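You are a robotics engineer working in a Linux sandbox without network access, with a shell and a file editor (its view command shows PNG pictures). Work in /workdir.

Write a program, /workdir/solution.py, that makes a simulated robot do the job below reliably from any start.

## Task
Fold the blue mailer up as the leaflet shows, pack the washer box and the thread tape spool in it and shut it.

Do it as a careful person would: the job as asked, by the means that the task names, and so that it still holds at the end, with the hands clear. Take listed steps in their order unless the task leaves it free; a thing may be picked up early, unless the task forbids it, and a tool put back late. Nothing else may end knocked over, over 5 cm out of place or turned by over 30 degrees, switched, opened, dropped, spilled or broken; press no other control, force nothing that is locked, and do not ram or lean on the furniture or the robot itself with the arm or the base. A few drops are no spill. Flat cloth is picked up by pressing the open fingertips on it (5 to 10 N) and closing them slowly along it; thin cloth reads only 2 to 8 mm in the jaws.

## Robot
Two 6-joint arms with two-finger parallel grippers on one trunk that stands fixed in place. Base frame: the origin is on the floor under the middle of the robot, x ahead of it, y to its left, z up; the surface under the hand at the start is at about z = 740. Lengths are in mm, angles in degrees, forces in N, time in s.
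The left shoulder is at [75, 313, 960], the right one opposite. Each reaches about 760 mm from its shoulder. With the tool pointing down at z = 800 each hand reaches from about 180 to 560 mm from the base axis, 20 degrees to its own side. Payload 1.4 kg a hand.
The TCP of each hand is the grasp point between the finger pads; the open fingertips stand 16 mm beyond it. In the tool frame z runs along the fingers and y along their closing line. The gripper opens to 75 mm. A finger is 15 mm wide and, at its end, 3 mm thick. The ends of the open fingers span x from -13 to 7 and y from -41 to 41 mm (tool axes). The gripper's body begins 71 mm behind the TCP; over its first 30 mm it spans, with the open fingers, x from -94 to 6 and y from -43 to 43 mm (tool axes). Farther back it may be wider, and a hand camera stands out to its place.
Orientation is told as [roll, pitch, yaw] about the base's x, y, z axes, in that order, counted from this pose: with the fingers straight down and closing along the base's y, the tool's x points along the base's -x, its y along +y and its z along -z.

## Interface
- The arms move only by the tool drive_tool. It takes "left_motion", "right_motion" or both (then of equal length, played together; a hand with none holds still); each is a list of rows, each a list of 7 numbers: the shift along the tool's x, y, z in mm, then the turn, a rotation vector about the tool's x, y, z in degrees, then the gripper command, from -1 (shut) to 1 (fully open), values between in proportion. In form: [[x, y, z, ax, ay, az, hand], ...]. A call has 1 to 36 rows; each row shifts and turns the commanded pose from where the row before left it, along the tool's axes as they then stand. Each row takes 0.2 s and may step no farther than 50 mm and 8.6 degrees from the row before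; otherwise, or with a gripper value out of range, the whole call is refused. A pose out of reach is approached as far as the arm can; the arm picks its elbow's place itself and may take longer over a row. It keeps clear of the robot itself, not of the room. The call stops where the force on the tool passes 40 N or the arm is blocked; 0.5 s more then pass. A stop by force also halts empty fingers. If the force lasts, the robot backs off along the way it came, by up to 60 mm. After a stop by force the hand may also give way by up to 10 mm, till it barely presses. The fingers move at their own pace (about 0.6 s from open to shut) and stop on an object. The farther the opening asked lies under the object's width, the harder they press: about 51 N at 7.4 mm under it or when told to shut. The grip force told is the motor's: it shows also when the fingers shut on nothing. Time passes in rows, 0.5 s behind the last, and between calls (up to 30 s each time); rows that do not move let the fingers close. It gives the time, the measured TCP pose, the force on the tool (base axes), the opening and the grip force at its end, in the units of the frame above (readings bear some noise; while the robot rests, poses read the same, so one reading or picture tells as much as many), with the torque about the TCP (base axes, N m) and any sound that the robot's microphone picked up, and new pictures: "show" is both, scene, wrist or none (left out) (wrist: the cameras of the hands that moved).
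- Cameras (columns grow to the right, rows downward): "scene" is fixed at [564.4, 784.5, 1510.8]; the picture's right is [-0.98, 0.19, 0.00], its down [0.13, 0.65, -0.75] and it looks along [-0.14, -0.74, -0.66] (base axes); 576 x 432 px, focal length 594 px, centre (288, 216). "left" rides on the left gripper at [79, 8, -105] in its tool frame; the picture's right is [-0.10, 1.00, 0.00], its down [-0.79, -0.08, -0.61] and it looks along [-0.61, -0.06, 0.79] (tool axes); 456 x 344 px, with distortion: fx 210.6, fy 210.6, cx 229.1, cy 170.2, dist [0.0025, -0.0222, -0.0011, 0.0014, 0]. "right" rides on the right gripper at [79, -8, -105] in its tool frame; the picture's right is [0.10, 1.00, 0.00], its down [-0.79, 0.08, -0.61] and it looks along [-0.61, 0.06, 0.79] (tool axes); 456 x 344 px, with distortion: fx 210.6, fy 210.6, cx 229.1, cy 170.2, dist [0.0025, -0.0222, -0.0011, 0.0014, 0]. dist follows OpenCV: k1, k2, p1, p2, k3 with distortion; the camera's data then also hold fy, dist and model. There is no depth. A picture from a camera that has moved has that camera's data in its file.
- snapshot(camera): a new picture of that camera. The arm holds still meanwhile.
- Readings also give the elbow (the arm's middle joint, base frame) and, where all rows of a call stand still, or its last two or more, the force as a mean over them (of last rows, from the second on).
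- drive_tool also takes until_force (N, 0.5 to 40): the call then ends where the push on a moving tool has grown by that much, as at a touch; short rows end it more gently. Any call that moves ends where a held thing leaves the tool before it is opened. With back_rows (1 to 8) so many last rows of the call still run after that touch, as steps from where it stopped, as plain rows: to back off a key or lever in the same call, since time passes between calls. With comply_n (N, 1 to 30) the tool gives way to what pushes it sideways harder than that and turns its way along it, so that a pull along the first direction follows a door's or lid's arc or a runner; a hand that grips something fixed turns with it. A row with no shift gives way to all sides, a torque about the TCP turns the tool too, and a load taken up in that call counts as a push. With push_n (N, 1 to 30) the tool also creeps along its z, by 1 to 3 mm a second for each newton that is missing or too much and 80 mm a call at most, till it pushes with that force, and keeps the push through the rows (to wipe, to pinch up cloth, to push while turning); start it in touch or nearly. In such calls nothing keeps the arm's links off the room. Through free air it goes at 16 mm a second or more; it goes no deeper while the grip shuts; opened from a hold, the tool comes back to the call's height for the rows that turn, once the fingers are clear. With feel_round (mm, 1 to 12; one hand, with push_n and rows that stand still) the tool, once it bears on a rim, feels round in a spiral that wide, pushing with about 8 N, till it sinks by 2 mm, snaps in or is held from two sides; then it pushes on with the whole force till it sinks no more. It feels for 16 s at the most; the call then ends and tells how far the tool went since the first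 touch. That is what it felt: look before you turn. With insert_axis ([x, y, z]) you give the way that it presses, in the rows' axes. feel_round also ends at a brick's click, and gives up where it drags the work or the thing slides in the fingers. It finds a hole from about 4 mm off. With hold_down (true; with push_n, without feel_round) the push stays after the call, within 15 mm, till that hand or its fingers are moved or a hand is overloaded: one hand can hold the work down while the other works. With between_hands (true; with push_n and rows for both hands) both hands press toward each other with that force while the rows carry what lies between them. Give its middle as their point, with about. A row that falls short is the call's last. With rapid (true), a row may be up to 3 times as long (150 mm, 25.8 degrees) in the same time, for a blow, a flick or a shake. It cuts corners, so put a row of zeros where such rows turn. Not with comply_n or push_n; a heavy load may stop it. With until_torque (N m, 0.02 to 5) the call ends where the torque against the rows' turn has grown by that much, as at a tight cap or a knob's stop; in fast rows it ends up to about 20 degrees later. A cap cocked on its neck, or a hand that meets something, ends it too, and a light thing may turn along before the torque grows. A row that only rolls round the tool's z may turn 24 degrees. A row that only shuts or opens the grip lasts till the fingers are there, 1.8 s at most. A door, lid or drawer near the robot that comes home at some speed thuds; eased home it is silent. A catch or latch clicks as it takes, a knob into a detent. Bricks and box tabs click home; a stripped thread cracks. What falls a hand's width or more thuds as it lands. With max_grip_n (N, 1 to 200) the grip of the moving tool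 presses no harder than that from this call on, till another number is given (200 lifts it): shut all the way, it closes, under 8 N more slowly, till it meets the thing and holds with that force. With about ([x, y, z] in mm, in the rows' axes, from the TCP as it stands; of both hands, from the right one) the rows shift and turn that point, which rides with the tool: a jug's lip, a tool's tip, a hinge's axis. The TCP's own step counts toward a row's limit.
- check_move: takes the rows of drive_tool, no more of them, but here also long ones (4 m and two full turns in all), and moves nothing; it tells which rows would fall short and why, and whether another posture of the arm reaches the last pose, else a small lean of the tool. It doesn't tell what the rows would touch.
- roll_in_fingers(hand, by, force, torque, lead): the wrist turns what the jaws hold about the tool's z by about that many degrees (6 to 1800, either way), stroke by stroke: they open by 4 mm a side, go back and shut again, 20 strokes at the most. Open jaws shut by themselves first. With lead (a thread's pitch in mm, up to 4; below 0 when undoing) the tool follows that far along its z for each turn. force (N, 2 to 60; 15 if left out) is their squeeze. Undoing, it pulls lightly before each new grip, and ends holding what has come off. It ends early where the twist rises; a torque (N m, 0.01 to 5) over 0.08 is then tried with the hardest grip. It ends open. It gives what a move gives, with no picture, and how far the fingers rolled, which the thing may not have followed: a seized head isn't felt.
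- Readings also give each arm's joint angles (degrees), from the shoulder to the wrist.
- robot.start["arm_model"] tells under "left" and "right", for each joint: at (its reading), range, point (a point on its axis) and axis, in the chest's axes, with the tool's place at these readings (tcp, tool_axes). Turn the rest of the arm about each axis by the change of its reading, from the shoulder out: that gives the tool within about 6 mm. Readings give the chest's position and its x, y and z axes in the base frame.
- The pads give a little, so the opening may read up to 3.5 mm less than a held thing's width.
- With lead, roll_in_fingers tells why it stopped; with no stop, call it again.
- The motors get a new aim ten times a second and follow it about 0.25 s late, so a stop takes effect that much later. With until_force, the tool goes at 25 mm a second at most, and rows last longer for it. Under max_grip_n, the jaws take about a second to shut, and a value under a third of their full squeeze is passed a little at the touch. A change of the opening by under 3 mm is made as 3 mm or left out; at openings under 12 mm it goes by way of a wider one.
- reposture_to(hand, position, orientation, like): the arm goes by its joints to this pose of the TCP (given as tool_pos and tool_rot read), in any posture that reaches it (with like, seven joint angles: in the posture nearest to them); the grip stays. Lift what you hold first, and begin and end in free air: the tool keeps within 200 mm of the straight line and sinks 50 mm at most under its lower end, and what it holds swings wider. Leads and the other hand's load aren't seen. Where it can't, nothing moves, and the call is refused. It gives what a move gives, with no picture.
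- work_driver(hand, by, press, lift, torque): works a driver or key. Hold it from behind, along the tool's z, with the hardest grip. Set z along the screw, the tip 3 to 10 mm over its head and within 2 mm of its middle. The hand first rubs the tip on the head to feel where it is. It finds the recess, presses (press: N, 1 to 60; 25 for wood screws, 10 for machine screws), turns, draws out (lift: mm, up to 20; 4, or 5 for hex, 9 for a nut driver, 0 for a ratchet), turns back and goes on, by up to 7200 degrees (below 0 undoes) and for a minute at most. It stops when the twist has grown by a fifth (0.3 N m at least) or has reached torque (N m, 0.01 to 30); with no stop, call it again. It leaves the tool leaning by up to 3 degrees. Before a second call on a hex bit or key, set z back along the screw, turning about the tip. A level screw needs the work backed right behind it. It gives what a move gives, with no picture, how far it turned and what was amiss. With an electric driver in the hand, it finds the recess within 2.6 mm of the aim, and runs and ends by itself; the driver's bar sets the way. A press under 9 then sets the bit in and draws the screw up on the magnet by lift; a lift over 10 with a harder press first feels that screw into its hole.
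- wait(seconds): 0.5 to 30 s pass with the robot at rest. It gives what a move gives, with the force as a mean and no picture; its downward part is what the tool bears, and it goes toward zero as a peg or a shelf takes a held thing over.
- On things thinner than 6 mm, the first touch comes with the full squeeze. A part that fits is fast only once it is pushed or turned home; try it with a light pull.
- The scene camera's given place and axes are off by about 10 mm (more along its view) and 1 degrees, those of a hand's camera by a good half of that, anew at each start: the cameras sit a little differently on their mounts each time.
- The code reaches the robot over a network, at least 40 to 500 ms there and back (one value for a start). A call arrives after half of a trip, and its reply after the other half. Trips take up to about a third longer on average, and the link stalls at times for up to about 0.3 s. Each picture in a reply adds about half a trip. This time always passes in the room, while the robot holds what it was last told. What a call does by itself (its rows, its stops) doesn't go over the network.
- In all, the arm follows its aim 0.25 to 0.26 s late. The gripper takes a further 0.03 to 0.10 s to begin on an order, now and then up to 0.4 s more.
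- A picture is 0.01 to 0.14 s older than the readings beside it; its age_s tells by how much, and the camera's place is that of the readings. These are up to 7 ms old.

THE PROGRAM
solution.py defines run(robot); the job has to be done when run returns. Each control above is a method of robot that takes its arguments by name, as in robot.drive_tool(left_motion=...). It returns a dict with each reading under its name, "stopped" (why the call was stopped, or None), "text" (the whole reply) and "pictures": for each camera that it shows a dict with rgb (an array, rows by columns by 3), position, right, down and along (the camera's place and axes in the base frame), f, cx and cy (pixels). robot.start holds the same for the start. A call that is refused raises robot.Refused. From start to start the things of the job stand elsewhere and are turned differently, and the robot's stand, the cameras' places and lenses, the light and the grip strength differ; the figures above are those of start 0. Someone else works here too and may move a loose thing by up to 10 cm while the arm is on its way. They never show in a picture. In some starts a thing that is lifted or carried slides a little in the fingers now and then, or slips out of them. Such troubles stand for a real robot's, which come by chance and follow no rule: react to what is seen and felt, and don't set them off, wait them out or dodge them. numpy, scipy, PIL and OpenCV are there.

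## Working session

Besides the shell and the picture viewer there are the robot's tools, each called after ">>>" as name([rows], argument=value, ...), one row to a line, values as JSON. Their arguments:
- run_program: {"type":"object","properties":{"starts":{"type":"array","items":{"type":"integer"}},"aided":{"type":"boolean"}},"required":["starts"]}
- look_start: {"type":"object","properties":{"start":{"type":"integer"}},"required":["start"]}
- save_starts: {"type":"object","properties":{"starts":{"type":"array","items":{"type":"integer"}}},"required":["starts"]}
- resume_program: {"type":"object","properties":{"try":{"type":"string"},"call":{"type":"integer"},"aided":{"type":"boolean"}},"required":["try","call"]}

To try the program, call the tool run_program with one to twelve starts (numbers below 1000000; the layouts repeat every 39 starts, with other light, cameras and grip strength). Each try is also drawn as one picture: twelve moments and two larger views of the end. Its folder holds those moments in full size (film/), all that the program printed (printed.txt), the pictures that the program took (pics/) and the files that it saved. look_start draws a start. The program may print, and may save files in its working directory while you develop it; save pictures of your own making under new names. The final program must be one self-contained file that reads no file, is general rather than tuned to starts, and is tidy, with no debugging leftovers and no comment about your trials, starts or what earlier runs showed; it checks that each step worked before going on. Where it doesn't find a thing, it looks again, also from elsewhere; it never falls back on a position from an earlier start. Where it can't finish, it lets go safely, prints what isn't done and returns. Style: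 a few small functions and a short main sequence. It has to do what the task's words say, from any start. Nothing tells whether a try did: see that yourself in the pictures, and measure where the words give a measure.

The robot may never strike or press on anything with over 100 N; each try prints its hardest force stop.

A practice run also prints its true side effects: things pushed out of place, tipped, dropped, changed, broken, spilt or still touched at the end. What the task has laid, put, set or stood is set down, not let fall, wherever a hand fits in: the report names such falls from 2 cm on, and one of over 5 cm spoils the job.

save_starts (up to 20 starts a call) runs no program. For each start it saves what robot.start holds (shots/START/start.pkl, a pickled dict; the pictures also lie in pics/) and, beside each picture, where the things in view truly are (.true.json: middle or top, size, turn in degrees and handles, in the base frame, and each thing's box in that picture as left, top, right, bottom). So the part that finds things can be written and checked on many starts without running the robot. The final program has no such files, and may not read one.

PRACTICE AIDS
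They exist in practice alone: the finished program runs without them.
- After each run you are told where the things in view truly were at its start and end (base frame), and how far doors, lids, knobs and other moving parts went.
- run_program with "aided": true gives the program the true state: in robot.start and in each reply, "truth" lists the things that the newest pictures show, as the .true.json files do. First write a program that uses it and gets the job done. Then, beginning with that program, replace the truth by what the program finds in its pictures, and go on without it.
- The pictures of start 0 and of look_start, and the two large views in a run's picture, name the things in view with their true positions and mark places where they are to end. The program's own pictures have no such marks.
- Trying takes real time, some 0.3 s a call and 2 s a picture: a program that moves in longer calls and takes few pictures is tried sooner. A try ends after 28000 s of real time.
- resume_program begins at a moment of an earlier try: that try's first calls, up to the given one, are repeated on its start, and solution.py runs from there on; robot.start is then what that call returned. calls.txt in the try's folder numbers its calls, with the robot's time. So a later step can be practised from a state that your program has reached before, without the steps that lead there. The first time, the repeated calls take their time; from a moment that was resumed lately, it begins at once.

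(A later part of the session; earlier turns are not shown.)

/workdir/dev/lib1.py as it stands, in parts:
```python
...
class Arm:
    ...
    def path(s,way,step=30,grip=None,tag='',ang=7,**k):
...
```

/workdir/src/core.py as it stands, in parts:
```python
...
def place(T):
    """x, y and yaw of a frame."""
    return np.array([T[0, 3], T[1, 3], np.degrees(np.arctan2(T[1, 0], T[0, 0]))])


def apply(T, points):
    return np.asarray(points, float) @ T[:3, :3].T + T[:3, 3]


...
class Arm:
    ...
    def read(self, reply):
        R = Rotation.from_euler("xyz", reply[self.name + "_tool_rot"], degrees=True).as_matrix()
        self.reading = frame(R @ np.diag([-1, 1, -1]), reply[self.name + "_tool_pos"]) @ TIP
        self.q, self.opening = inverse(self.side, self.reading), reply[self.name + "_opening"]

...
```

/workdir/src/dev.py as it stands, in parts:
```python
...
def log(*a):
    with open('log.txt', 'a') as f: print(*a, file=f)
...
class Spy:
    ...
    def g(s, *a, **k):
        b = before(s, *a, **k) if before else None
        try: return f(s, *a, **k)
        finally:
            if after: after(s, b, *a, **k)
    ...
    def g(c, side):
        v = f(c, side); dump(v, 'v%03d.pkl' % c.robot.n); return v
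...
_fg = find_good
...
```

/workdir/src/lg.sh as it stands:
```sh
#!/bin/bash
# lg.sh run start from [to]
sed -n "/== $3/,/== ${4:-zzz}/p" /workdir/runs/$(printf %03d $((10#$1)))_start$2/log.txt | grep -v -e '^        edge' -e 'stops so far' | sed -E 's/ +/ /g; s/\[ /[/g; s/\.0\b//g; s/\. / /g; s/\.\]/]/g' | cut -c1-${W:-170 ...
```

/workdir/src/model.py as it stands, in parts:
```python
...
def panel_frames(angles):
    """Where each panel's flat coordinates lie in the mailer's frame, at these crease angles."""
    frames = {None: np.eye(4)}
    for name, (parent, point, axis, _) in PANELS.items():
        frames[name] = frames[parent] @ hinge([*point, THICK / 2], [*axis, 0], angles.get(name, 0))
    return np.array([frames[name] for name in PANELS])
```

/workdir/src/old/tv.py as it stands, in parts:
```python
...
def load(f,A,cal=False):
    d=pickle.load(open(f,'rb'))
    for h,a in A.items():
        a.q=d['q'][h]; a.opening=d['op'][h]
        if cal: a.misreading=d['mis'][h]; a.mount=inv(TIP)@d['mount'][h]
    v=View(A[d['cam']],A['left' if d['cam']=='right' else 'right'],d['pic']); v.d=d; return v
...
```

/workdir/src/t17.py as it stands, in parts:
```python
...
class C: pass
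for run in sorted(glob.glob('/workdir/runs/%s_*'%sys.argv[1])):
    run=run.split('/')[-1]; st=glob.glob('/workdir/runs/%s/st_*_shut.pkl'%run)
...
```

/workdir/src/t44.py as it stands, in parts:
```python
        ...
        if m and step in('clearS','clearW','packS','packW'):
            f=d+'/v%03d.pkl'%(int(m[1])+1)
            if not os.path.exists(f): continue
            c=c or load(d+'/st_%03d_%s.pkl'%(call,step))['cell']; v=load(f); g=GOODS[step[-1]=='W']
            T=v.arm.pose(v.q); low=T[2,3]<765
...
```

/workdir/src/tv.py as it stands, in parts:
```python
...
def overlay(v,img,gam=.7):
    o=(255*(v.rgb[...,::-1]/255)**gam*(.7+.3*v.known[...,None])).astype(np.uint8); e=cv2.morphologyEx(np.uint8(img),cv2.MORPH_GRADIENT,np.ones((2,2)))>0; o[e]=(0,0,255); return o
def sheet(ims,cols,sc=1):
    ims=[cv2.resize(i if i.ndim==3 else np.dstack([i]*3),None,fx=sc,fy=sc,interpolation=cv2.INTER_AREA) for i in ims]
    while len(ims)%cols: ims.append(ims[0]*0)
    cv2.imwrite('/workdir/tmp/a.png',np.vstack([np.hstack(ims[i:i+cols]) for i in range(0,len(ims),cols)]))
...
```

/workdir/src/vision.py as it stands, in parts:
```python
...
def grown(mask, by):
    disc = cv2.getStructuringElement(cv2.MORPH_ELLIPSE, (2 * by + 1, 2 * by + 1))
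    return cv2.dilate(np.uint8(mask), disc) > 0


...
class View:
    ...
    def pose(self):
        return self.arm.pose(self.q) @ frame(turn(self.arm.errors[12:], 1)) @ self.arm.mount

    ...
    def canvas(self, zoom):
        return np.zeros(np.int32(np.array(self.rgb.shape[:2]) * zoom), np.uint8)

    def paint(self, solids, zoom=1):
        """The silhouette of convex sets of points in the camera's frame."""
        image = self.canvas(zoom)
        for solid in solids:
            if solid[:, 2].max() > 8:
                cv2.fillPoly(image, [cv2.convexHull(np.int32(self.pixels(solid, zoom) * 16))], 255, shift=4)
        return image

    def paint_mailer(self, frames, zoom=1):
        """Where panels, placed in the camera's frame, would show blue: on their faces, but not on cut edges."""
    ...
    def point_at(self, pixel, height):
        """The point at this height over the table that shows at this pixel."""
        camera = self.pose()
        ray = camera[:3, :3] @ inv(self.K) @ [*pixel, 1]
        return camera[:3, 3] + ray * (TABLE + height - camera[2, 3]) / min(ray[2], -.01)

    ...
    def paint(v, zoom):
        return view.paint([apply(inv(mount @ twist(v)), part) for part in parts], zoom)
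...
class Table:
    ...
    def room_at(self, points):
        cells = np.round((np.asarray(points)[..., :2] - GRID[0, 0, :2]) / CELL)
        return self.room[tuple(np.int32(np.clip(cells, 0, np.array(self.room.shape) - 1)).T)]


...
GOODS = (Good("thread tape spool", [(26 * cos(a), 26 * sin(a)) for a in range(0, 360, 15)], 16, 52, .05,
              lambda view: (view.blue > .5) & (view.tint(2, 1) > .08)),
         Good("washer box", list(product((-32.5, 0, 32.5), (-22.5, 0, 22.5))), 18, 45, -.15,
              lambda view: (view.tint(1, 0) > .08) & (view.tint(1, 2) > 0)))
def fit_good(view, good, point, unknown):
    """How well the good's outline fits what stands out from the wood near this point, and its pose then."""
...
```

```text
truly, at the end (base frame, mm): blue mailer left wall top middle [400.0, 21.0, 799.0], turned to 92.5 degrees (shut 90.0, open 0.0); blue mailer right wall top middle [373.0, -148.0, 799.0], turned to 92.7 degrees (shut 90.0, open 0.0); blue mailer left outer wall middle [400.0, 24.0, 771.0], turned to 89.5 degrees (shut 90.0, open 0.0); blue mailer left inner wall middle [399.0, 17.0, 771.0], turned to 86.8 degrees (shut 90.0, open 0.0); blue mailer left lid wing middle [399.0, 11.0, 776.0], turned to 94.8 degrees (shut 90.0, open 0.0); blue mailer right outer wall middle [373.0, -151.0, 771.0], turned to 89.5 degrees (shut 90.0, open 0.0); blue mailer right inner wall middle [374.0, -144.0, 771.0], turned to 86.6 degrees (shut 90.0, open 0.0); blue mailer right lid wing middle [375.0, -138.0, 776.0], turned to 93.9 degrees (shut 90.0, open 0.0); blue mailer lid middle [387.0, -64.0, 797.0], turned to 91.4 degrees (shut 90.0, open 0.0); blue mailer front wall middle [333.0, -55.0, 770.0], turned to 89.3 degrees (shut 90.0, open 0.0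); blue mailer back wall middle [439.0, -72.0, 771.0], turned to 91.2 degrees (shut 90.0, open 0.0)
truly, parts that move: blue mailer right back ear turns from 90 (shut) to 0 (open) degrees: 0 at the start, -3.7 to 152.5 on the way, 89.5 at the end; blue mailer right wall top turns from 90 (shut) to 0 (open) degrees: 0 at the start, -0.3 to 99.2 on the way, 92.7 at the end; blue mailer right outer wall turns from 90 (shut) to 0 (open) degrees: -0 at the start, -0.3 to 90.4 on the way, 89.5 at the end; blue mailer right inner wall turns from 90 (shut) to 0 (open) degrees: 0 at the start, 0 to 106.5 on the way, 86.6 at the end; blue mailer right lid wing turns from 90 (shut) to 0 (open) degrees: 0 at the start, -1.9 to 161.5 on the way, 93.9 at the end; blue mailer right front ear turns from 90 (shut) to 0 (open) degrees: -0 at the start, -4.5 to 155.5 on the way, 89.5 at the end; blue mailer back wall turns from 90 (shut) to 0 (open) degrees: -0 at the start, -0.1 to 137.9 on the way, 91.2 at the end; blue mailer lid turns from 90 (shut) to 0 (open) degrees: -0 at the start, -1.1 to 91.4 on the way, 91.4 at the end
TROUBLE slide_to_edge stopped in row 22 (left hand): the force on the tool passed its limit at 40 N (the readings are from after the stop); the commanded pose is now the measured one

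start 264: the program ran to its end; ended at 591 s after 208 calls; force stops 0; side effects: none; picture: runs/082_start264/film.png
truly, at the start (base frame, mm): blue mailer middle [416.0, -2.0, 741.0], turned -166.0 degrees; washer box middle [624.0, 252.0, 749.0], turned -45.0 degrees; blue mailer inside top [417.0, -6.0, 743.0], turned -166.0 degrees; thread tape spool middle [690.0, 181.0, 748.0], turned 46.0 degrees; blue mailer right back ear middle [330.0, -107.0, 741.0], turned to 0.0 degrees (shut 90.0, open 0.0); blue mailer right outer wall middle [302.0, -30.0, 741.0], turned to -0.0 degrees (shut 90.0, open 0.0); blue mailer right wall top middle [271.0, -37.0, 741.0], turned to 0.0 degrees (shut 90.0, open 0.0); blue mailer right lid wing middle [360.0, -186.0, 741.0], turned to 0.0 degrees (shut 90.0, open 0.0); blue mailer right inner wall middle [240.0, -45.0, 741.0], turned to 0.0 degrees (shut 90.0, open 0.0); blue mailer back wall middle [436.0, -83.0, 741.0], turned to -0.0 degrees (shut 90.0, open 0.0); blue mailer lid middle [455.0, -162.0, 741.0], turned to -0.0 degrees (shut 90.0, open 0.0); blue mailer right front ear middle [292.0, 52.0, 741.0], turned to -0.0 degrees (shut 90.0, open 0.0); blue mailer front wall middle [397.0, 78.0, 741.0], turned to 0.0 degrees (shut 90.0, open 0.0); blue mailer tuck flap middle [473.0, -238.0, 741.0], turned to -0.0 degrees (shut 90.0, open 0.0); blue mailer left back ear middle [541.0, -56.0, 741.0], turned to 0.0 degrees (shut 90.0, open 0.0); blue mailer left lid wing middle [550.0, -140.0, 741.0], turned to 0.0 degrees (shut 90.0, open 0.0)
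truly, at the end (base frame, mm): blue mailer right wall top middle [395.0, -86.0, 799.0], turned to 92.8 degrees (shut 90.0, open 0.0); blue mailer left wall top middle [396.0, 85.0, 799.0], turned to 91.9 degrees (shut 90.0, open 0.0); blue mailer right outer wall middle [395.0, -89.0, 771.0], turned to 89.5 degrees (shut 90.0, open 0.0); blue mailer left outer wall middle [396.0, 88.0, 771.0], turned to 89.5 degrees (shut 90.0, open 0.0); blue mailer right inner wall middle [395.0, -82.0, 771.0], turned to 86.5 degrees (shut 90.0, open 0.0); blue mailer right lid wing middle [395.0, -77.0, 776.0], turned to 91.8 degrees (shut 90.0, open 0.0); blue mailer left inner wall middle [396.0, 81.0, 771.0], turned to 87.4 degrees (shut 90.0, open 0.0); blue mailer left lid wing middle [396.0, 75.0, 776.0], turned to 94.1 degrees (shut 90.0, open 0.0); blue mailer lid middle [396.0, 0.0, 797.0], turned to 91.4 degrees (shut 90.0, open 0.0); blue mailer front wall middle [341.0, 0.0, 770.0], turned to 89.3 degrees (shut 90.0, open 0.0); blue mailer back wall middle [449.0, -1.0, 771.0], turned to 91.1 degrees (shut 90.0, open 0.0)
truly, parts that move: blue mailer right back ear turns from 90 (shut) to 0 (open) degrees: 0 at the start, -4.4 to 155.5 on the way, 89.5 at the end; blue mailer right outer wall turns from 90 (shut) to 0 (open) degrees: -0 at the start, -0.6 to 90.4 on the way, 89.5 at the end; blue mailer right wall top turns from 90 (shut) to 0 (open) degrees: 0 at the start, -0.3 to 99.2 on the way, 92.8 at the end; blue mailer right lid wing turns from 90 (shut) to 0 (open) degrees: 0 at the start, -1.7 to 164.1 on the way, 91.8 at the end; blue mailer right inner wall turns from 90 (shut) to 0 (open) degrees: 0 at the start, 0 to 102.3 on the way, 86.5 at the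 end; blue mailer back wall turns from 90 (shut) to 0 (open) degrees: -0 at the start, -0 to 137.4 on the way, 91.1 at the end; blue mailer lid turns from 90 (shut) to 0 (open) degrees: -0 at the start, -0.9 to 91.4 on the way, 91.4 at the end; blue mailer right front ear turns from 90 (shut) to 0 (open) degrees: -0 at the start, -3.4 to 159 on the way, 89.5 at the end

start 265: the program ran to its end; ended at 717 s after 239 calls; force stops 0; side effects: none; picture: runs/082_start265/film.png
truly, at the start (base frame, mm): blue mailer middle [354.0, -127.0, 741.0], turned -173.0 degrees; washer box middle [492.0, 89.0, 749.0], turned 22.0 degrees; blue mailer inside top [355.0, -131.0, 743.0], turned -173.0 degrees; thread tape spool middle [602.0, -34.0, 748.0], turned 54.0 degrees; blue mailer back wall middle [364.0, -210.0, 741.0], turned to -0.0 degrees (shut 90.0, open 0.0); blue mailer right back ear middle [256.0, -221.0, 741.0], turned to 0.0 degrees (shut 90.0, open 0.0); blue mailer lid middle [374.0, -291.0, 741.0], turned to -0.0 degrees (shut 90.0, open 0.0); blue mailer right lid wing middle [276.0, -303.0, 741.0], turned to 0.0 degrees (shut 90.0, open 0.0); blue mailer right outer wall middle [237.0, -141.0, 741.0], turned to -0.0 degrees (shut 90.0, open 0.0); blue mailer right wall top middle [205.0, -145.0, 741.0], turned to 0.0 degrees (shut 90.0, open 0.0); blue mailer tuck flap middle [383.0, -368.0, 741.0], turned to -0.0 degrees (shut 90.0, open 0.0); blue mailer left back ear middle [472.0, -195.0, 741.0], turned to 0.0 degrees (shut 90.0, open 0.0); blue mailer left lid wing middle [471.0, -279.0, 741.0], turned to 0.0 degrees (shut 90.0, open 0.0); blue mailer right inner wall middle [174.0, -149.0, 741.0], turned to 0.0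 degrees (shut 90.0, open 0.0); blue mailer front wall middle [344.0, -45.0, 741.0], turned to 0.0 degrees (shut 90.0, open 0.0); blue mailer right front ear middle [237.0, -59.0, 741.0], turned to -0.0 degrees (shut 90.0, open 0.0)
truly, at the end (base frame, mm): blue mailer right wall top middle [364.0, -105.0, 799.0], turned to 92.6 degrees (shut 90.0, open 0.0); blue mailer left wall top middle [381.0, 64.0, 799.0], turned to 92.1 degrees (shut 90.0, open 0.0); blue mailer right outer wall middle [363.0, -109.0, 771.0], turned to 89.5 degrees (shut 90.0, open 0.0); blue mailer right inner wall middle [364.0, -102.0, 771.0], turned to 86.7 degrees (shut 90.0, open 0.0); blue mailer right lid wing middle [365.0, -96.0, 776.0], turned to 94.2 degrees (shut 90.0, open 0.0); blue mailer left outer wall middle [382.0, 67.0, 771.0], turned to 89.5 degrees (shut 90.0, open 0.0); blue mailer left inner wall middle [381.0, 60.0, 771.0], turned to 87.2 degrees (shut 90.0, open 0.0); blue mailer left lid wing middle [381.0, 55.0, 776.0], turned to 92.7 degrees (shut 90.0, open 0.0); blue mailer lid middle [373.0, -21.0, 797.0], turned to 91.4 degrees (shut 90.0, open 0.0); blue mailer front wall middle [318.0, -15.0, 770.0], turned to 89.3 degrees (shut 90.0, open 0.0); blue mailer back wall middle [426.0, -26.0, 771.0], turned to 91.1 degrees (shut 90.0, open 0.0); leaflet middle [678.0, -458.0, 873.0], turned -136.0 degrees
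truly, parts that move: blue mailer back wall turns from 90 (shut) to 0 (open) degrees: -0 at the start, -0 to 137.4 on the way, 91.1 at the end; blue mailer right back ear turns from 90 (shut) to 0 (open) degrees: 0 at the start, -3.7 to 155.3 on the way, 89.5 at the end; blue mailer lid turns from 90 (shut) to 0 (open) degrees: -0 at the start, -1.9 to 91.4 on the way, 91.4 at the end; blue mailer right lid wing turns from 90 (shut) to 0 (open) degrees: 0 at the start, -1 to 160 on the way, 94.2 at the end; blue mailer right outer wall turns from 90 (shut) to 0 (open) degrees: -0 at the start, -1 to 90.4 on the way, 89.5 at the end; blue mailer right wall top turns from 90 (shut) to 0 (open) degrees: 0 at the start, 0 to 98.5 on the way, 92.6 at the end; blue mailer tuck flap turns from 90 (shut) to 0 (open) degrees: -0 at the start, -1.1 to 122.7 on the way, 88.1 at the end; blue mailer left back ear turns from 90 (shut) to 0 (open) degrees: 0 at the start, -1.2 to 152.5 on the way, 89.5 at the end
TROUBLE fold_side the side has sprung open

start 266: the program ran to its end; ended at 656 s after 232 calls; force stops 0; side effects: none; picture: runs/082_start266/film.png
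truly, at the start (base frame, mm): blue mailer middle [312.0, -102.0, 741.0], turned -172.0 degrees; washer box middle [504.0, 159.0, 749.0], turned -178.0 degrees; blue mailer inside top [312.0, -106.0, 743.0], turned -172.0 degrees; thread tape spool middle [612.0, 76.0, 748.0], turned 40.0 degrees; blue mailer back wall middle [324.0, -184.0, 741.0], turned to -0.0 degrees (shut 90.0, open 0.0); blue mailer right back ear middle [216.0, -198.0, 741.0], turned to 0.0 degrees (shut 90.0, open 0.0); blue mailer right outer wall middle [195.0, -119.0, 741.0], turned to -0.0 degrees (shut 90.0, open 0.0); blue mailer lid middle [335.0, -265.0, 741.0], turned to -0.0 degrees (shut 90.0, open 0.0); blue mailer front wall middle [300.0, -20.0, 741.0], turned to 0.0 degrees (shut 90.0, open 0.0); blue mailer left back ear middle [431.0, -167.0, 741.0], turned to 0.0 degrees (shut 90.0, open 0.0); blue mailer right wall top middle [163.0, -123.0, 741.0], turned to 0.0 degrees (shut 90.0, open 0.0); blue mailer left outer wall middle [428.0, -85.0, 741.0], turned to -0.0 degrees (shut 90.0, open 0.0); blue mailer right lid wing middle [238.0, -279.0, 741.0], turned to 0.0 degrees (shut 90.0, open 0.0); blue mailer right front ear middle [193.0, -37.0, 741.0], turned to -0.0 degrees (shut 90.0, open 0.0); blue mailer left lid wing middle [433.0, -251.0, 741.0], turned to 0.0 degrees (shut 90.0, open 0.0); blue mailer right inner wall middle [132.0, -128.0, 741.0], turned to 0.0 degrees (shut 90.0, open 0.0)
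truly, at the end (base frame, mm): blue mailer right wall top middle [381.0, -78.0, 799.0], turned to 92.8 degrees (shut 90.0, open 0.0); blue mailer left wall top middle [386.0, 92.0, 799.0], turned to 91.9 degrees (shut 90.0, open 0.0); blue mailer right outer wall middle [381.0, -82.0, 771.0], turned to 89.5 degrees (shut 90.0, open 0.0); blue mailer left outer wall middle [386.0, 95.0, 771.0], turned to 89.5 degrees (shut 90.0, open 0.0); blue mailer right inner wall middle [381.0, -75.0, 771.0], turned to 86.5 degrees (shut 90.0, open 0.0); blue mailer left inner wall middle [386.0, 88.0, 771.0], turned to 87.4 degrees (shut 90.0, open 0.0); blue mailer left lid wing middle [386.0, 82.0, 776.0], turned to 93.7 degrees (shut 90.0, open 0.0); blue mailer lid middle [384.0, 7.0, 797.0], turned to 91.3 degrees (shut 90.0, open 0.0); blue mailer front wall middle [329.0, 8.0, 770.0], turned to 89.2 degrees (shut 90.0, open 0.0); leaflet middle [714.0, -388.0, 873.0], turned -114.0 degrees
truly, parts that move: blue mailer back wall turns from 90 (shut) to 0 (open) degrees: -0 at the start, -0 to 137.3 on the way, 91.2 at the end; blue mailer right back ear turns from 90 (shut) to 0 (open) degrees: 0 at the start, -3.6 to 153.4 on the way, 89.5 at the end; blue mailer right outer wall turns from 90 (shut) to 0 (open) degrees: -0 at the start, -0 to 90.4 on the way, 89.5 at the end; blue mailer lid turns from 90 (shut) to 0 (open) degrees: -0 at the start, -1.4 to 91.3 on the way, 91.3 at the end; blue mailer front wall turns from 90 (shut) to 0 (open) degrees: 0 at the start, 0 to 137.6 on the way, 89.2 at the end; blue mailer left back ear turns from 90 (shut) to 0 (open) degrees: 0 at the start, -1.2 to 153.1 on the way, 89.5 at the end; blue mailer right wall top turns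 from 90 (shut) to 0 (open) degrees: 0 at the start, -0.1 to 98.4 on the way, 92.8 at the end; blue mailer left outer wall turns from 90 (shut) to 0 (open) degrees: -0 at the start, -0 to 90.5 on the way, 89.5 at the end
```

```bash
cd /workdir/src; grep -h CLOSE ../runs/082_*/log.txt | awk '{printf "%s %s | ", $2, substr($0, index($0,$3))}' | sed -E 's/ +/ /g'; echo; for s in 256 257; do echo "--- $s"; W=150 ./lg.sh 82 $s clearW slide; done; echo --- 260; W=150 ./lg.sh 82 260 packW wingR
```

```text
thread [ 3. -1.1 48.1] | washer [ -8.6 -17.9 51.8] | thread [ 2.8 -2. 49.4] | washer [ 6.1 0.6 47.3] | thread [ 3.7 0. 47.9] | washer [-22.8 10.7 56.5] | washer [ 4.3 -2.1 47.6] | thread [ 1.9 -0.9 49.9] | washer [ 5.5 -2.4 47.6] | thread [ 5.5 2.7 48.1] | washer [54.3 8.8 19.2] | washer [ 4.9 -1.7 47.3] | thread [ 4.7 -2.2 48.2] | washer None | thread [ 2.2 2.2 49.7] | washer None | thread [ 4.4 -0.7 48.4] | washer [ 5.3 0.2 47.8] | thread [ 3.2 -0.1 49.1] | washer [ 2.8 0.4 48.2] | thread [ 3.3 -2.2 49.1] | washer [ 8.3 -0.7 45.9] | thread [ 3.5 3.8 48.9] | washer [-0.2 1.6 49.1] | thread [ 3.3 0.9 49. ] | washer None | washer [ 3.3 3.2 49. ] | thread [ 5.5 0.2 48.2] | washer [ 0.7 -2.4 48.8] | thread [ 5. 0.3 48.6] | washer [ 8.5 -2.3 45.8] | thread [ 7.1 0.8 46.7] | washer [ 1.4 0.3 48.6] | thread [ 4.6 4. 48.9] | washer [ 4.5 0.3 48.3] | thread [ 5.7 3.2 48. ] | washer [ 4.9 1.1 48.7] | thread [ 6.2 -0.1 47.5] | washer [ 4.7 -1. 48.2] | thread [ 6.7 -2.8 47.1] | washer None | thread [ 5.2 0.9 48.4] | washer [ 1.7 2.9 48.5] | thread [ 5.1 -1.9 48.5] | washer [ 5.4 -1.3 47.8] | thread [ 3.3 0.7 50.1] | washer [-1. 0.7 49.4] | thread [ 2.7 -2.5 49.4] | washer [ 5.8 -1.5 47.5] | 
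--- 256
== clearW (call 18)
 #19 reach_over:1376 t35 l p[-293 -102 102] e[0.2 1.2 2.8] o74.9
 #21 pick:1384 t36 l p[-290 -107 48] e[-0 1.3 1.1] o74.9
 CLOSE washer [-22.8 10.7 56.5]
 #23 pick:1389 t39 l p[-310 -74 5] e[1.6 -2.4 0.8] o74.7
 #24 pick:1390 t45 l p[-310 -70 33] e[1.3 1.7 -0.8] o0
TROUBLE clear_way the washer box wasn't caught
 #25 get_clear:1669 t47 r p[-52 234 326] e[-0.2 0.7 -0.6] o75.1
 #26 get_clear:1670 t49 r p[-60 120 151] e[-2.3 0.3 0.9] o75.1
 #27 get_clear:1669 t51 l p[-305 -89 140] e[1.1 0.8 -0.8] o23.9
 #28 get_clear:1670 t54 l p[-316 -159 149] e[-0.1 -0.5 -0.8] o74.9
 LOOK 30 attempt:1678 cpu 1.8 est [230.8 -128.7 -135.6] 
 true [244, -131, 741] -135 t0 
 #31 reach_over:1376 t58 l p[-285 -122 99] e[-0.3 2.2 0.5] o74.9
 #33 seek:1333 t60 l p[-286 -123 201] e[-1.4 1.5 1.4] o74.9
 #34 seek:1334 t63 r p[65 234 277] e[2.1 0 -3.2] o75.1 | l p[-412 -251 281] e[1.2 0.4 1.3] o74.9
 #37 seek:1334 t65 r p[-96 113 277] e[3.2 0.8 -2.9] o75.1 | l p[-294 -89 282] e[0.9 -1.3 2.3] o74.9
 #40 seek:1334 t68 r p[-62 247 267] e[2.8 -0.2 -3.4] o75.1 | l p[-428 -124 271] e[0.8 0.1 1.3] o74.9
 #43 seek:1335 t70 r p[-53 121 147] e[3.8 0.7 -2.8] o75.1
 #44 reach_over:1376 t72 l p[-392 -92 102] e[-1.4 1.6 3.3] o74.9
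 #46 pick:1384 t74 l p[-395 -74 47] e[0.2 -0.9 0.6] o74.9
 CLOSE washer [4.3 -2.1 47.6]
 #48 pick:1389 t76 l p[-395 -63 5] e[0.3 -1.6 1.5] o74.9
 #49 pick:1390 t80 l p[-394 -59 35] e[0.6 1.7 1.1] o43.7
 #50 carry:1401 t82 l p[-566 -73 36] e[-1.8 3 2.4] o43.7
 #51 put:1407 t83 l p[-562 -77 7] e[1.9 -1.2 2.7] o43.7
 #52 put:1410 t85 l p[-554 -85 104] e[0.5 -0.6 -2.4] o51.7
== slide (call 52)
--- 257
== clearW (call 18)
 #19 reach_over:1376 t35 l p[-237 8 96] e[0.5 0.8 -2.7] o73.6
 #21 reach_over:1376 t42 l p[-305 -31 86] e[-1.3 -1.3 -2.5] o73.6
 #23 pick:1384 t44 l p[-282 2 45] e[0.7 1.2 2.1] o73.6
 CLOSE washer [54.3 8.8 19.2]
TROUBLE clear_way the washer box has moved
 #25 get_clear:1669 t47 r p[138 242 325] e[-1 1 -1.8] o75
 #26 get_clear:1670 t48 r p[150 136 150] e[1.3 1.6 -0.4] o75
 #27 get_clear:1669 t51 l p[-303 -26 139] e[-0.3 -0.6 -4.4] o73.6
 #28 get_clear:1670 t55 l p[-116 -139 150] e[-0.4 0.2 0.1] o73.6
 LOOK 30 attempt:1678 cpu 1.8 est [361.6 9.8 -136 ] 
 true [378, 15, 741] -136 t0 
 #31 reach_over:1376 t62 l p[-301 -23 87] e[1.7 -1.7 -1.9] o73.6
 #33 pick:1384 t64 l p[-342 -32 47] e[2 -0.7 0.7] o73.6
 CLOSE washer [4.9 -1.7 47.3]
 #35 pick:1389 t66 l p[-339 -25 12] e[1.3 -6.8 8.3] o73.8
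 #36 pick:1390 t69 l p[-335 -24 36] e[4.1 -5.3 2.5] o45.3
 #37 carry:1401 t73 l p[-329 -2 29] e[3 -3 -5] o45.3
 #38 put:1407 t74 l p[-332 1 14] e[-0.1 -0 9.9] o45.3
 #39 put:1410 t77 l p[-323 -11 103] e[-0 -1.2 -4.1] o52.2
== slide (call 39)
--- 260
== packW (call 158)
 #161 carry_in:1451 t507 l p[-216 78 139] e[-0.5 -4 -1.4] o72.8
 #162 reach_over:1376 t509 l p[-306 122 90] e[1.5 -0.5 -0.3] o72.8
 #164 pick:1384 t512 l p[-311 144 44] e[1.2 -2 1.1] o72.8
 CLOSE washer None
 #166 pick:1389 t514 l p[-310 166 3] e[2.7 -4.1 -1.9] o72.8
 #167 pick:1390 t520 l p[-312 167 33] e[1.1 -2.8 -2.4] o0
TROUBLE pack the washer box wasn't caught
 #168 get_clear:1669 t522 l p[-312 136 134] e[-0.2 -1.8 -1.7] o24
 #169 get_clear:1670 t525 l p[-189 -49 147] e[0 3.1 -2.6] o75.2
 LOOK 171 attempt:1678 cpu 1.6 est [393.2 -1 -92.6] front=90 back=89 Ro=91 Rt=91 Ri=86 Rfe=95 Rbe=91 Lo=92 Lt=91 Li=87 Lfe=92 Lbe=92
 true [406, -11, 741] -94 t0 front=91? back=90? Ro=90 Rt=93 Ri=86 Rfe=90 Rbe=90 Lo=90 Lt=93 Li=86 Lfe=90 Lbe=90
 LOOK 173 pack:1464 cpu 1.6 est [393.1 -1.2 -92.5] front=90 back=89 Ro=91 Rt=90 Ri=85 Rfe=93 Rbe=91 Lo=92 Lt=90 Li=86 Lfe=93 Lbe=93
 true [406, -11, 741] -94 t0 front=91? back=90? Ro=90 Rt=93 Ri=86 Rfe=90 Rbe=90 Lo=90 Lt=93 Li=86 Lfe=90 Lbe=90
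 #174 carry_in:1451 t532 l p[-216 78 142] e[-1 -4.7 1.5] o75.2
 #175 reach_over:1376 t534 l p[-311 113 90] e[-0.3 -4.3 -0.3] o75.2
 #177 seek:1333 t537 l p[-312 112 202] e[-1.4 -5.8 1.7] o75.2
 #178 seek:1334 t540 r p[340 -28 278] e[-0.7 0.3 -1.6] o74.8 | l p[-339 -63 281] e[-0.4 -5.1 0.7] o75.2
 #181 seek:1334 t543 r p[143 -5 279] e[3.9 1.7 -1.1] o74.8 | l p[-143 -21 285] e[-2.7 -1.9 5.1] o75.2
 #184 seek:1334 t548 r p[255 68 268] e[-1 -0.5 -1.6] o74.8 | l p[-262 43 272] e[1.7 -2.8 1.6] o75.2
 #187 seek:1335 t551 r p[191 -40 150] e[0.2 -4.9 0.1] o74.8
 #188 reach_over:1376 t553 l p[-234 73 95] e[1.2 -0.8 4.8] o75.2
 #190 pick:1384 t555 l p[-238 96 48] e[1.6 -1.6 5.1] o75.2
 CLOSE washer [3.3 3.2 49 ]
 #192 pick:1389 t558 l p[-249 114 5] e[0.9 -8.1 -0.6] o75.2
 #193 pick:1390 t562 l p[-249 116 35] e[0.9 -5.1 0.3] o44
 #194 carry:1401 t565 l p[-205 -10 36] e[0.1 -7.5 0.7] o44
 LOOK 196 carry_in:1455 cpu 1.1 est [392.8 -1.6 -92.3] front=90 back=89 Ro=91 Rt=90 Ri=85 Rfe=95 Rbe=92 Lo=92 Lt=90 Li=86 Lfe=93 Lbe=93
 true [406, -11, 741] -94 t0 front=91? back=90? Ro=90 Rt=93 Ri=86 Rfe=90 Rbe=90 Lo=90 Lt=93 Li=86 Lfe=90 Lbe=90
 #197 carry:1401 t569 l p[-34 -0 71] e[-3.2 -5.7 4.3] o44
 #198 put:1407 t572 l p[-35 -5 7] e[-4.4 -10.2 -0.8] o44
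 #199 put:1410 t574 l p[-33 -17 110] e[-2.4 1.2 3.3] o52
 #200 carry_in:1459 t577 l p[-189 -55 151] e[0.8 -4.1 0.9] o74.8
 LOOK 202 pack:1467 cpu 1.1 est [391.6 4.1 -94.1] front=90 back=88 Ro=91 Rt=89 Ri=84 Rfe=94 Rbe=93 Lo=92 Lt=88 Li=85 Lfe=94 Lbe=94
 true [404, -6, 741] -95 t0 front=91? back=90? Ro=90 Rt=93 Ri=86 Rfe=90 Rbe=90 Lo=90 Lt=93 Li=86 Lfe=90 Lbe=90
== wingR (call 200)
```

```bash
cd /workdir/src; echo --- 263; W=190 ./lg.sh 82 263 slide measure | head -24; echo --- 265; W=170 ./lg.sh 82 265 sideL packS | grep -v TEXT | head -70
```

```text
--- 263
== slide (call 27)
 #29 stroke:951 t61 r p[53 146 127] e[-2.3 -1.2 -3 ] o75 | l p[-25 -231 127] e[-1.2 -0.4 -2.7] o75
 LOOK 31 stroke:953 cpu 1.2 est [428.5 -129.1 -152.5] 
 true [439, -124, 742] -153 t0 
 #32 stroke:951 t71 r p[195 17 130] e[0.7 0.2 -0.2] o74.9 | l p[-161 -185 128] e[0.9 3.8 -2.1] o74.9
 LOOK 34 stroke:953 cpu 1.3 est [402.6 -96.2 -150.7] 
 true [413, -91, 742] -150 t0 
 TEXT 35 stopped in row 22 (left hand): the force on the tool passed its limit at 40 N (the readings are from after the stop); the commanded pose is now the measured one
 #35 stroke:951 t78 r p[155 6 5] e[0 0 0] o0 | l p[-146 -67 6] e[0 0 0] o0
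TROUBLE slide_to_edge stopped in row 22 (left hand): the force on the tool passed its limit at 40 N (the readings are from after the stop); the commanded pose is now the measured one
 #36 get_clear:1669 t81 r p[161 20 113] e[-0.3 0.3 0 ] o24
 #37 get_clear:1670 t85 r p[147 104 149] e[0.5 1 -0.8] o75
 #38 get_clear:1669 t88 l p[-140 -98 102] e[1.5 -1.8 -5.7] o24
 #39 get_clear:1670 t91 l p[-80 -204 148] e[2.2 -3 -1.6] o75
 LOOK 41 attempt:1678 cpu 1.5 est [395 -94.9 -143.9] 
 true [406, -90, 742] -144 t0 
 #43 stroke:951 t102 r p[179 40 131] e[-1.6 -0.2 1 ] o75 | l p[-197 -104 131] e[-0.2 0.6 0.6] o74.6
 LOOK 45 stroke:953 cpu 1.4 est [389.1 -73.9 -140.1] 
 true [399, -68, 742] -140 t0 
== measure (call 43)
--- 265
== sideL (call 89)
 #91 raise_side:1193 t304 r p[51 -56 54] e[0.7 -2.6 0.3] o2.6
 #92 raise_side:1194 t307 l p[-185 -3 49] e[2.9 -2.1 3.2] o0
 #93 raise_side:1196 t309 r p[44 -56 37] e[-0.5 -0.5 1.7] o2.6
 #94 raise_side:1197 t312 l p[-98 -2 88] e[3 -0.2 3.2] o53.6
 #95 begin_roll:1257 t315 l p[-65 1 57] e[2.2 2 4.4] o47.6
 #96 let_go:1102 t321 r p[190 -46 151] e[-0.2 2 1.5] o75.1
 #97 hold_upright:1215 t327 r p[62 47 111] e[0.5 -2.6 -2.1] o2.3
 #98 fold_side:1272 t329 l p[-77 2 36] e[2.7 2.6 4.9] o21.5
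 #100 seat_tabs:1226 t335 l p[-68 2 5] e[-0.3 1.8 1.4] o36.5
 #101 seat_tabs:1228 t338 l p[-82 -1 13] e[-1.4 -3.4 -1.9] o9.3
 #102 work:793 t340 l p[-92 4 4] e[-8.4 -11.3 -11.4] o15.7 | r p[63 51 110] e[-2.1 -11.6 -3.1] o2.3
 #103 work:793 t344 l p[-81 7 94] e[1.4 0.4 3.4] o60.6 | r p[63 49 112] e[-1.6 -6.8 -1.9] o2.3
 #104 press_side:1239 t350 l p[-68 -16 51] e[-6.2 -11 -10.2] o0
 #106 press_side:1241 t358 l p[-186 -55 150] e[1.2 -2.7 0.4] o75.1
 #107 let_go:1102 t364 r p[191 -46 150] e[-0.8 -3.2 -0 ] o75.1
 LOOK 109 fold_side:1278 cpu 1.9 est [391.6 -19.9 -94.1] front=88 back=89 Rt=4 Rfe=99 Rbe=92 Lo=89 Lt=95 Li=87 Lfe=93 Lbe=88
 true [384, -20, 741] -94 t0 front=88? back=89? Rfe=95 Rbe=91 Lo=90 Lt=94 Li=86 Lfe=90 Lbe=90
== sideR (call 107)
 #110 take_front_wall:1132 t373 l p[-42 -48 39] e[0.8 -0.2 3.8] o2.6
 LOOK 111 take_front_wall:1137 cpu 0.9 est [400 -17.7 -92.3] front=88 back=90 Rt=4 Rfe=99 Rbe=93 Lo=91 Lt=95 Li=86 Lfe=91 Lbe=88
 true [392, -20, 742] -93 t0 front=89 back=89 Rfe=95 Rbe=91 Lo=90 Lt=94 Li=86 Lfe=90 Lbe=90
 #112 raise_side:1193 t376 l p[-49 -55 54] e[-2.1 0.1 -0.2] o2.6
 #113 raise_side:1194 t379 r p[193 -5 45] e[1.3 -2.9 -0.5] o0
 #114 raise_side:1196 t381 l p[-41 -56 39] e[-1 2.7 3.6] o2.6
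 #115 raise_side:1197 t384 r p[107 -7 84] e[1.6 -2.2 -1.7] o53.6
 #116 begin_roll:1257 t387 r p[68 3 52] e[0.9 2.8 -0.2] o47.6
 #117 fold_side:1272 t389 r p[79 4 36] e[-0.6 4 4.9] o22
 #119 seat_tabs:1226 t396 r p[70 3 7] e[2.1 3.4 3.5] o36.2
 #121 seat_tabs:1228 t400 r p[84 1 13] e[3.1 -2.2 -4.3] o9.3
 #122 work:793 t403 r p[94 4 7] e[9 -3.6 -10.5] o15.4 | l p[-40 -55 38] e[-2.5 -2.9 2.1] o2.6
 #123 work:793 t406 r p[81 6 92] e[-0.5 2.1 -0.5] o60.3 | l p[-40 -56 39] e[0.1 0 3.4] o2.6
 #124 press_side:1239 t412 r p[69 -13 56] e[7.8 -8.5 -4.6] o0
 #126 press_side:1241 t421 r p[193 -52 149] e[-0.1 0 -0.7] o75.1
 #127 let_go:1102 t426 l p[-187 -52 147] e[0.1 -1 -2.7] o73.4
 LOOK 129 fold_side:1278 cpu 2.4 est [405.8 -18.3 -91.3] front=88 back=88 Ro=51 Rt=54 Ri=66 Rfe=99 Rbe=92 Lo=90 Lt=95 Li=86 Lfe=91 Lbe=89
 true [395, -18, 741] -92 t0 front=88? back=89? Ro=52 Rt=54 Ri=63 Rfe=89 Rbe=89 Lo=90 Lt=93 Li=86 Lfe=90 Lbe=90
TROUBLE fold_side the side has sprung open
 LOOK 131 attempt:1678 cpu 1.6 est [405.7 -18.7 -91.3] front=88 back=88 Ro=51 Rt=54 Ri=66 Rfe=98 Rbe=90 Lo=90 Lt=94 Li=86 Lfe=91 Lbe=90
 true [395, -18, 741] -92 t0 front=88? back=89? Ro=52 Rt=54 Ri=63 Rfe=89 Rbe=89 Lo=90 Lt=93 Li=86 Lfe=90 Lbe=90
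 #132 take_front_wall:1132 t438 l p[-42 -56 39] e[1.1 4.3 3.2] o2.6
 LOOK 133 take_front_wall:1137 cpu 1 est [408.1 -15.6 -91.1] front=87 back=88 Ro=51 Rt=54 Ri=65 Rfe=98 Rbe=90 Lo=93 Lt=94 Li=86 Lfe=91 Lbe=90
 true [399, -18, 742] -92 t1 front=88 back=89 Ro=52? Rt=54 Ri=63 Rfe=89 Rbe=89? Lo=90 Lt=93 Li=86 Lfe=90 Lbe=90
 #134 begin_roll:1260 t445 r p[75 -4 47] e[7.7 -4.6 -5.1] o46.4
 #135 fold_side:1272 t447 r p[81 -5 26] e[2.1 -5.1 -4.2] o21.5
 #137 seat_tabs:1226 t453 r p[74 -2 7] e[5.9 -1.4 3.3] o38.3
 #138 seat_tabs:1228 t456 r p[85 -2 14] e[3.3 -4.4 -3 ] o12.8
 #140 work:793 t460 r p[96 1 7] e[9.4 -6 -10.5] o15.1 | l p[-39 -58 37] e[-0.1 -1.5 1 ] o2.6
 #141 work:793 t463 r p[85 6 93] e[1.5 2.1 1.2] o60 | l p[-39 -58 38] e[1.6 0.8 2.4] o2.6
 #142 press_side:1239 t470 r p[70 -12 53] e[8 -7.9 -7.5] o0
 #144 press_side:1241 t479 r p[193 -53 150] e[0.1 1.7 -0.2] o75.1
 #145 let_go:1102 t484 l p[-187 -55 148] e[-0.1 -1.1 -2.3] o75.1
 LOOK 147 fold_side:1278 cpu 1.8 est [405 -19.7 -92 ] front=88 back=88 Ro=91 Rt=94 Ri=88 Rfe=98 Rbe=90 Lo=91 Lt=95 Li=86 Lfe=91 Lbe=90
 true [395, -20, 741] -92 t0 front=89? back=90? Ro=90 Rt=93 Ri=86 Rfe=90 Rbe=90 Lo=90 Lt=93 Li=86 Lfe=90 Lbe=90
== packS (call 145)
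```

```bash
cd /workdir/src; cat > t47.py <<'E'
exec(open('tv.py').read())
import re
ims=[]
for d in sorted(glob.glob('/workdir/runs/%s_*'%sys.argv[1])):
    L=[l for l in open(d+'/log.txt').read().split('\n') if 'TEXT' not in l]
    for l,l2 in zip(L,L[1:]):
        if l.startswith('== '): step=l.split()[1]; call=int(l.split()[3][:-1])
        if 'CLOSE' in l2:
            n=int(re.match(r'  #(\d+)',l)[1])+1
            x=None if 'None' in l2 else np.array(l2.split('[')[1][:-1].split(),float)
            if x is not None and norm(x[:2]-[4,0])<8: continue
            c=load(d+'/st_%03d_%s.pkl'%(call,step))['cell']; g=GOODS[step[-1]=='W']
            for k in (n-2,n):
                v=load(d+'/v%03d.pkl'%k); p=_fg([v],g,c.table,c.box@panel_frames(c.angles))
                im=overlay(v,v.paint([apply(inv(v.pose())@p,g.solid)]) if p is not None else v.canvas(1)); cv2.putText(im,d[-3:]+' '+str(k),(5,20),0,.7,(0,0,255),2); ims.append(im)
sheet(ims,4,.8)
E
python3 t47.py 082
```

```text
(no output)
```

View /workdir/tmp/a.png

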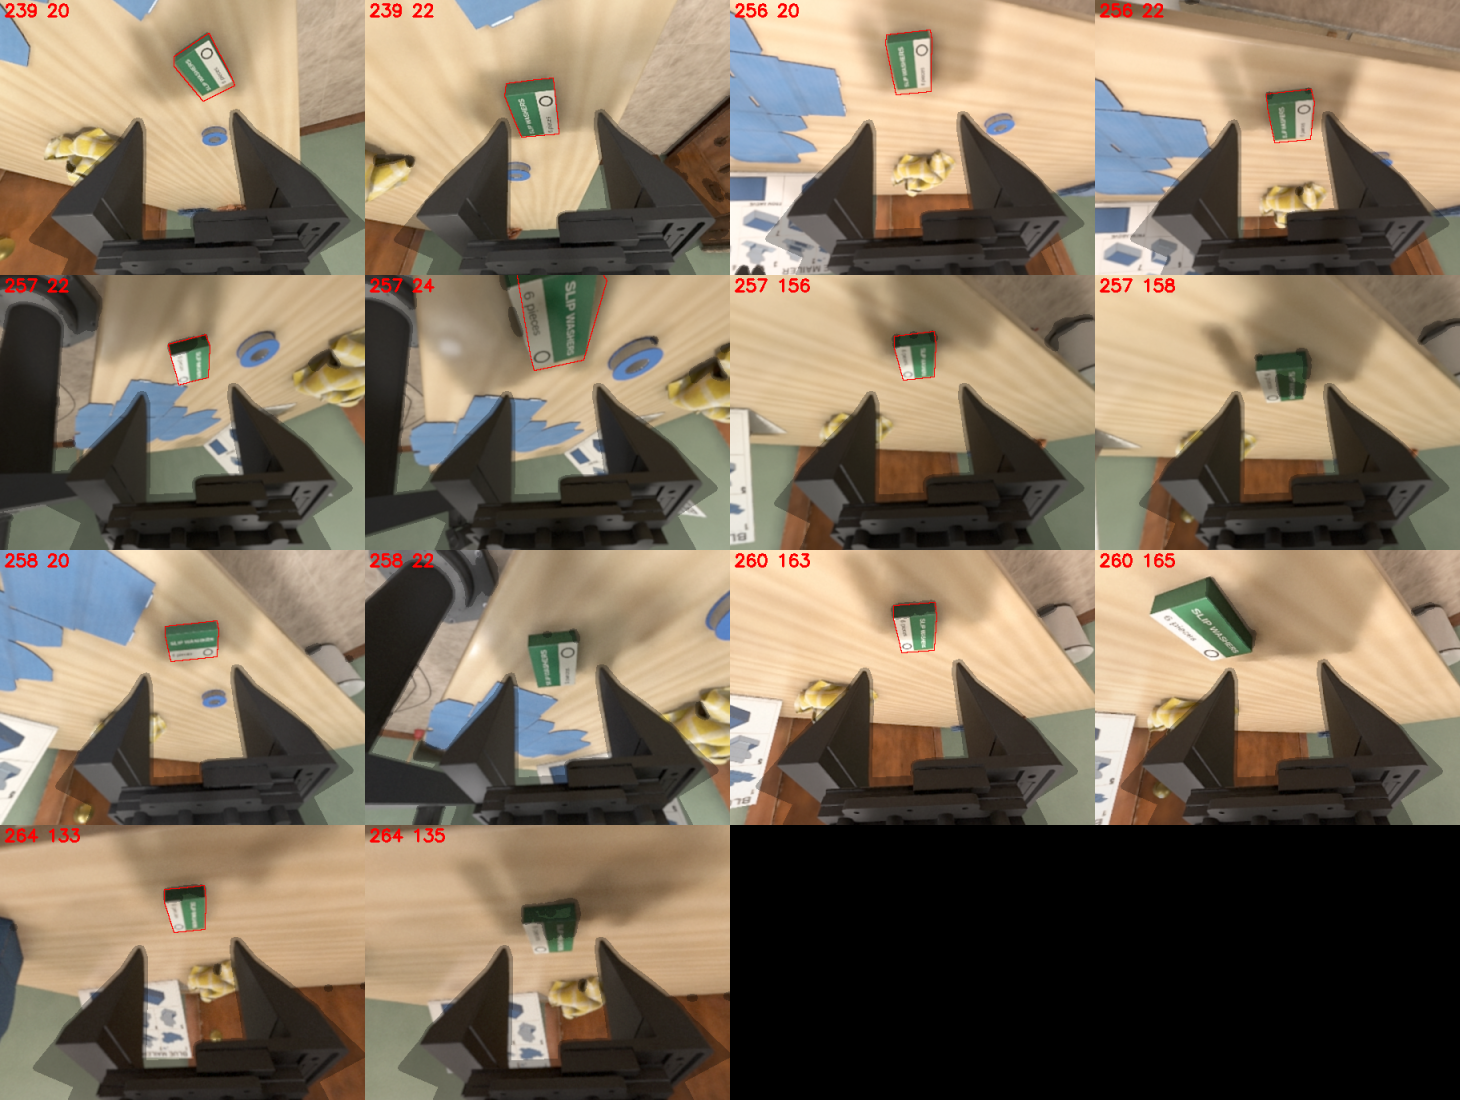

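```bash
cd /workdir/src; cat > t48.py <<'E'
exec(open('tv.py').read())
for s,st,ns in ((239,'clearW',(20,22)),(256,'clearW',(20,22,32,45,47)),(257,'clearW',(20,22,24,32,34)),(258,'clearW',(20,22)),(257,'packW',(156,158)),(260,'packW',(163,165,176)),(264,'packW',(133,135))):
    d='/workdir/runs/082_start%d'%s; D=load(glob.glob(d+'/st_*_%s.pkl'%st)[0]); c=D['cell']; g=GOODS[1]
    print(s,'true',D['true']['washer box']['centre'],D['true']['washer box']['yaw'],'survey',place(c.goods[g]))
    for n in ns:
        v=load(d+'/v%03d.pkl'%n); fr=c.box@panel_frames(c.angles); p=_fg([v],g,c.table,fr)
        mailer=grown(v.paint_mailer(inv(v.pose())@fr),5); col=grown(g.shows(v)*v.known*~mailer,2)
        _,_,stats,mid=cv2.connectedComponentsWithStats(np.uint8(col)); out=[]
        for area,m in zip(stats[1:,4],mid[1:]):
            pt=v.point_at(m,14); A=area*(norm(pt-v.pose()[:3,3])/v.K[0,0])**2
            if A>300 and c.table.room_at(pt)>8: f,q=fit_good(v,g,pt,mailer); out.append('A%.0f f%.2f %s'%(A,f,place(q)))
        print('  ',n,'q',v.q,None if p is None else place(p),out)
E
python3 t48.py
```

```text
239 true [473.0, 161.0, 749.0] -131.0 survey [458.8 150.8  20. ]
   20 q [ 25.1  27.7  97.5  38.3 102.1  44.5] [441.9 167.4  49. ] ['A2591 f0.91 [441.9 167.4  49. ]']
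   22 q [ 22.9  35.1  98.7  38.  106.3  71.8] [462.9 164.4  49.8] ['A2094 f0.96 [462.9 164.4  49.8]']
256 true [404.0, 137.0, 749.0] 151.0 survey [393.4 134.4 150.5]
   20 q [ 25.5  14.  117.6  27.9  88.7  -0. ] [372.7 144.  149.7] ['A2368 f0.88 [372.7 144.  149.7]']
   22 q [ 25.8  20.1 124.5  15.3  88.8  -0.3] [401.  139.9 150.2] ['A1710 f0.95 [401.  139.9 150.2]']
   32 q [ 25.4   9.8 123.4  26.4  88.5  -0.5] None ['A1656 f0.67 [466.3 195.6  29.3]']
   45 q [ 11.6  25.1 102.2  33.6  83.3 -17.8] [472.3 192.5 145.7] ['A2321 f0.94 [472.3 192.5 145.7]']
   47 q [ 12.7  34.1 102.3  24.8  83.4 -16.8] [469.4 191.9 139.3] ['A1886 f0.88 [469.4 191.9 139.3]']
257 true [581.0, 195.0, 749.0] -99.0 survey [578.6 190.9  70. ]
   20 q [ 16.3  59.4  44.   74.3 108.1  87.3] [566.8 189.6  79.8] ['A2238 f0.94 [566.8 189.6  79.8]']
   22 q [  -1.5   55.1   57.8   63.4   57.6 -102.5] [570.4 183.1  81.2] ['A1717 f0.93 [570.4 183.1  81.2]']
   24 q [  3.2  57.7  62.7  51.7  57.8 -95.4] [589.6 238.3  76.4] ['A2247 f0.78 [589.6 238.3  76.4]']
   32 q [ -0.7  53.9  60.1  60.6  57.  -99.6] [592.5 257.7  84.8] ['A2140 f0.96 [592.5 257.7  84.8]']
   34 q [  0.7  58.2  59.3  52.8  71.7 -93.2] [592.6 260.4  83.6] ['A2002 f0.97 [592.6 260.4  83.6]']
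258 true [470.0, 124.0, 749.0] 88.0 survey [462.5 119.   -2.2]
   20 q [26.1 29.4 97.1 38.1 96.8 26.3] [471.3 123.9  87.7] ['A2666 f0.93 [471.3 123.9  87.7]']
   22 q [ 19.2  44.1  84.7  46.9  73.  -68.8] None ['A1950 f0.64 [465.1 125.9 171. ]']
257 true [612.0, 248.0, 749.0] -7.0 survey [608.  241.4 172.9]
   156 q [ 5.  36.7 91.2 19.8 89.  -0.5] [606.1 239.4  -7.1] ['A2051 f0.95 [606.1 239.4  -7.1]']
   158 q [ 5.3 46.5 85.9 15.6 89.1 -0.2] None ['A940 f0.56 [590.5 240.1 167.1]']
260 true [594.0, 291.0, 749.0] -1.0 survey [580. 300. 180.]
   163 q [  0.   27.1 104.5   9.5  87.2   0.9] [574.9 303.5  -0.8] ['A1625 f0.95 [574.9 303.5  -0.8]']
   165 q [ -0.5  36.3 101.8   2.8  86.7   0.2] None ['A2251 f0.66 [524.4 248.5 115.1]']
   176 q [ -0.9  25.2 107.7   7.8  86.4  -0.4] None ['A2740 f0.66 [516.7 240.1 110.9]']
264 true [624.0, 252.0, 749.0] -45.0 survey [625.2 251.2 133.4]
   133 q [ -4.9  48.1  70.   40.9  64.6 -45.5] [623.8 250.  135.2] ['A1553 f0.95 [623.8 250.  135.2]']
   135 q [ -1.8  55.8  67.2  33.8  66.3 -40.7] None []
```

```bash
cd /workdir/src; cat > t49.py <<'E'
exec(open('tv.py').read())
import json
for s,ns in ((239,(20,22)),(256,(20,22,32,45)),(258,(20,22))):
    d='/workdir/runs/082_start%d'%s
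    for n in ns:
        v=load(d+'/v%03d.pkl'%n); print(s,n,'moved since reply',(v.arm.pose(v.q)-v.arm.pose())[:3,3], v.pose()[:3,3])
    for f in sorted(glob.glob(d+'/pics/*.json'))[:40]:
        j=json.load(open(f))
        if 'age_s' in j and 15<int(os.path.basename(f)[:3])<30: print('  ',os.path.basename(f),j['age_s'],j.get('time_s'),np.round(j['position']))
E
python3 t49.py; sed -n 17,26p ../runs/082_start256/calls.txt | cut -c1-200
```

```text
239 20 moved since reply [ 0.7 -0.6  0.8] [328.7 105.3 929.1]
239 22 moved since reply [-0.1  0.5 -0.1] [359.5  79.  877.8]
   024_left.json 0.088 None [331. 100. 929.]
   027_left.json 0.09 None [363.  71. 878.]
256 20 moved since reply [0.3 0.  0.2] [273.6 208.2 928.8]
256 22 moved since reply [-0.4  0.5 -0.6] [268.2 210.6 874.6]
256 32 moved since reply [-0.6  0.5  0.1] [253.9 219.  926.4]
256 45 moved since reply [-0.4  0.5 -0.1] [356.8 279.1 929.3]
   024_left.json 0.11 None [279. 203. 927.]
   026_left.json 0.097 None [273. 205. 873.]
258 20 moved since reply [ 0.2 -0.2 -0.1] [315.8 125.9 927.7]
258 22 moved since reply [ 0.   0.6 -0.2] [477.4 258.1 876.7]
   024_left.json 0.042 None [321. 128. 926.]
   027_left.json 0.046 None [476. 255. 872.]
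17 30.0 s drive_tool
18 32.2 s drive_tool
19 34.7 s drive_tool
20 34.7 s snapshot
21 36.4 s drive_tool
22 36.4 s snapshot
23 39.1 s drive_tool
24 44.7 s drive_tool
25 47.1 s drive_tool
26 48.8 s drive_tool
```

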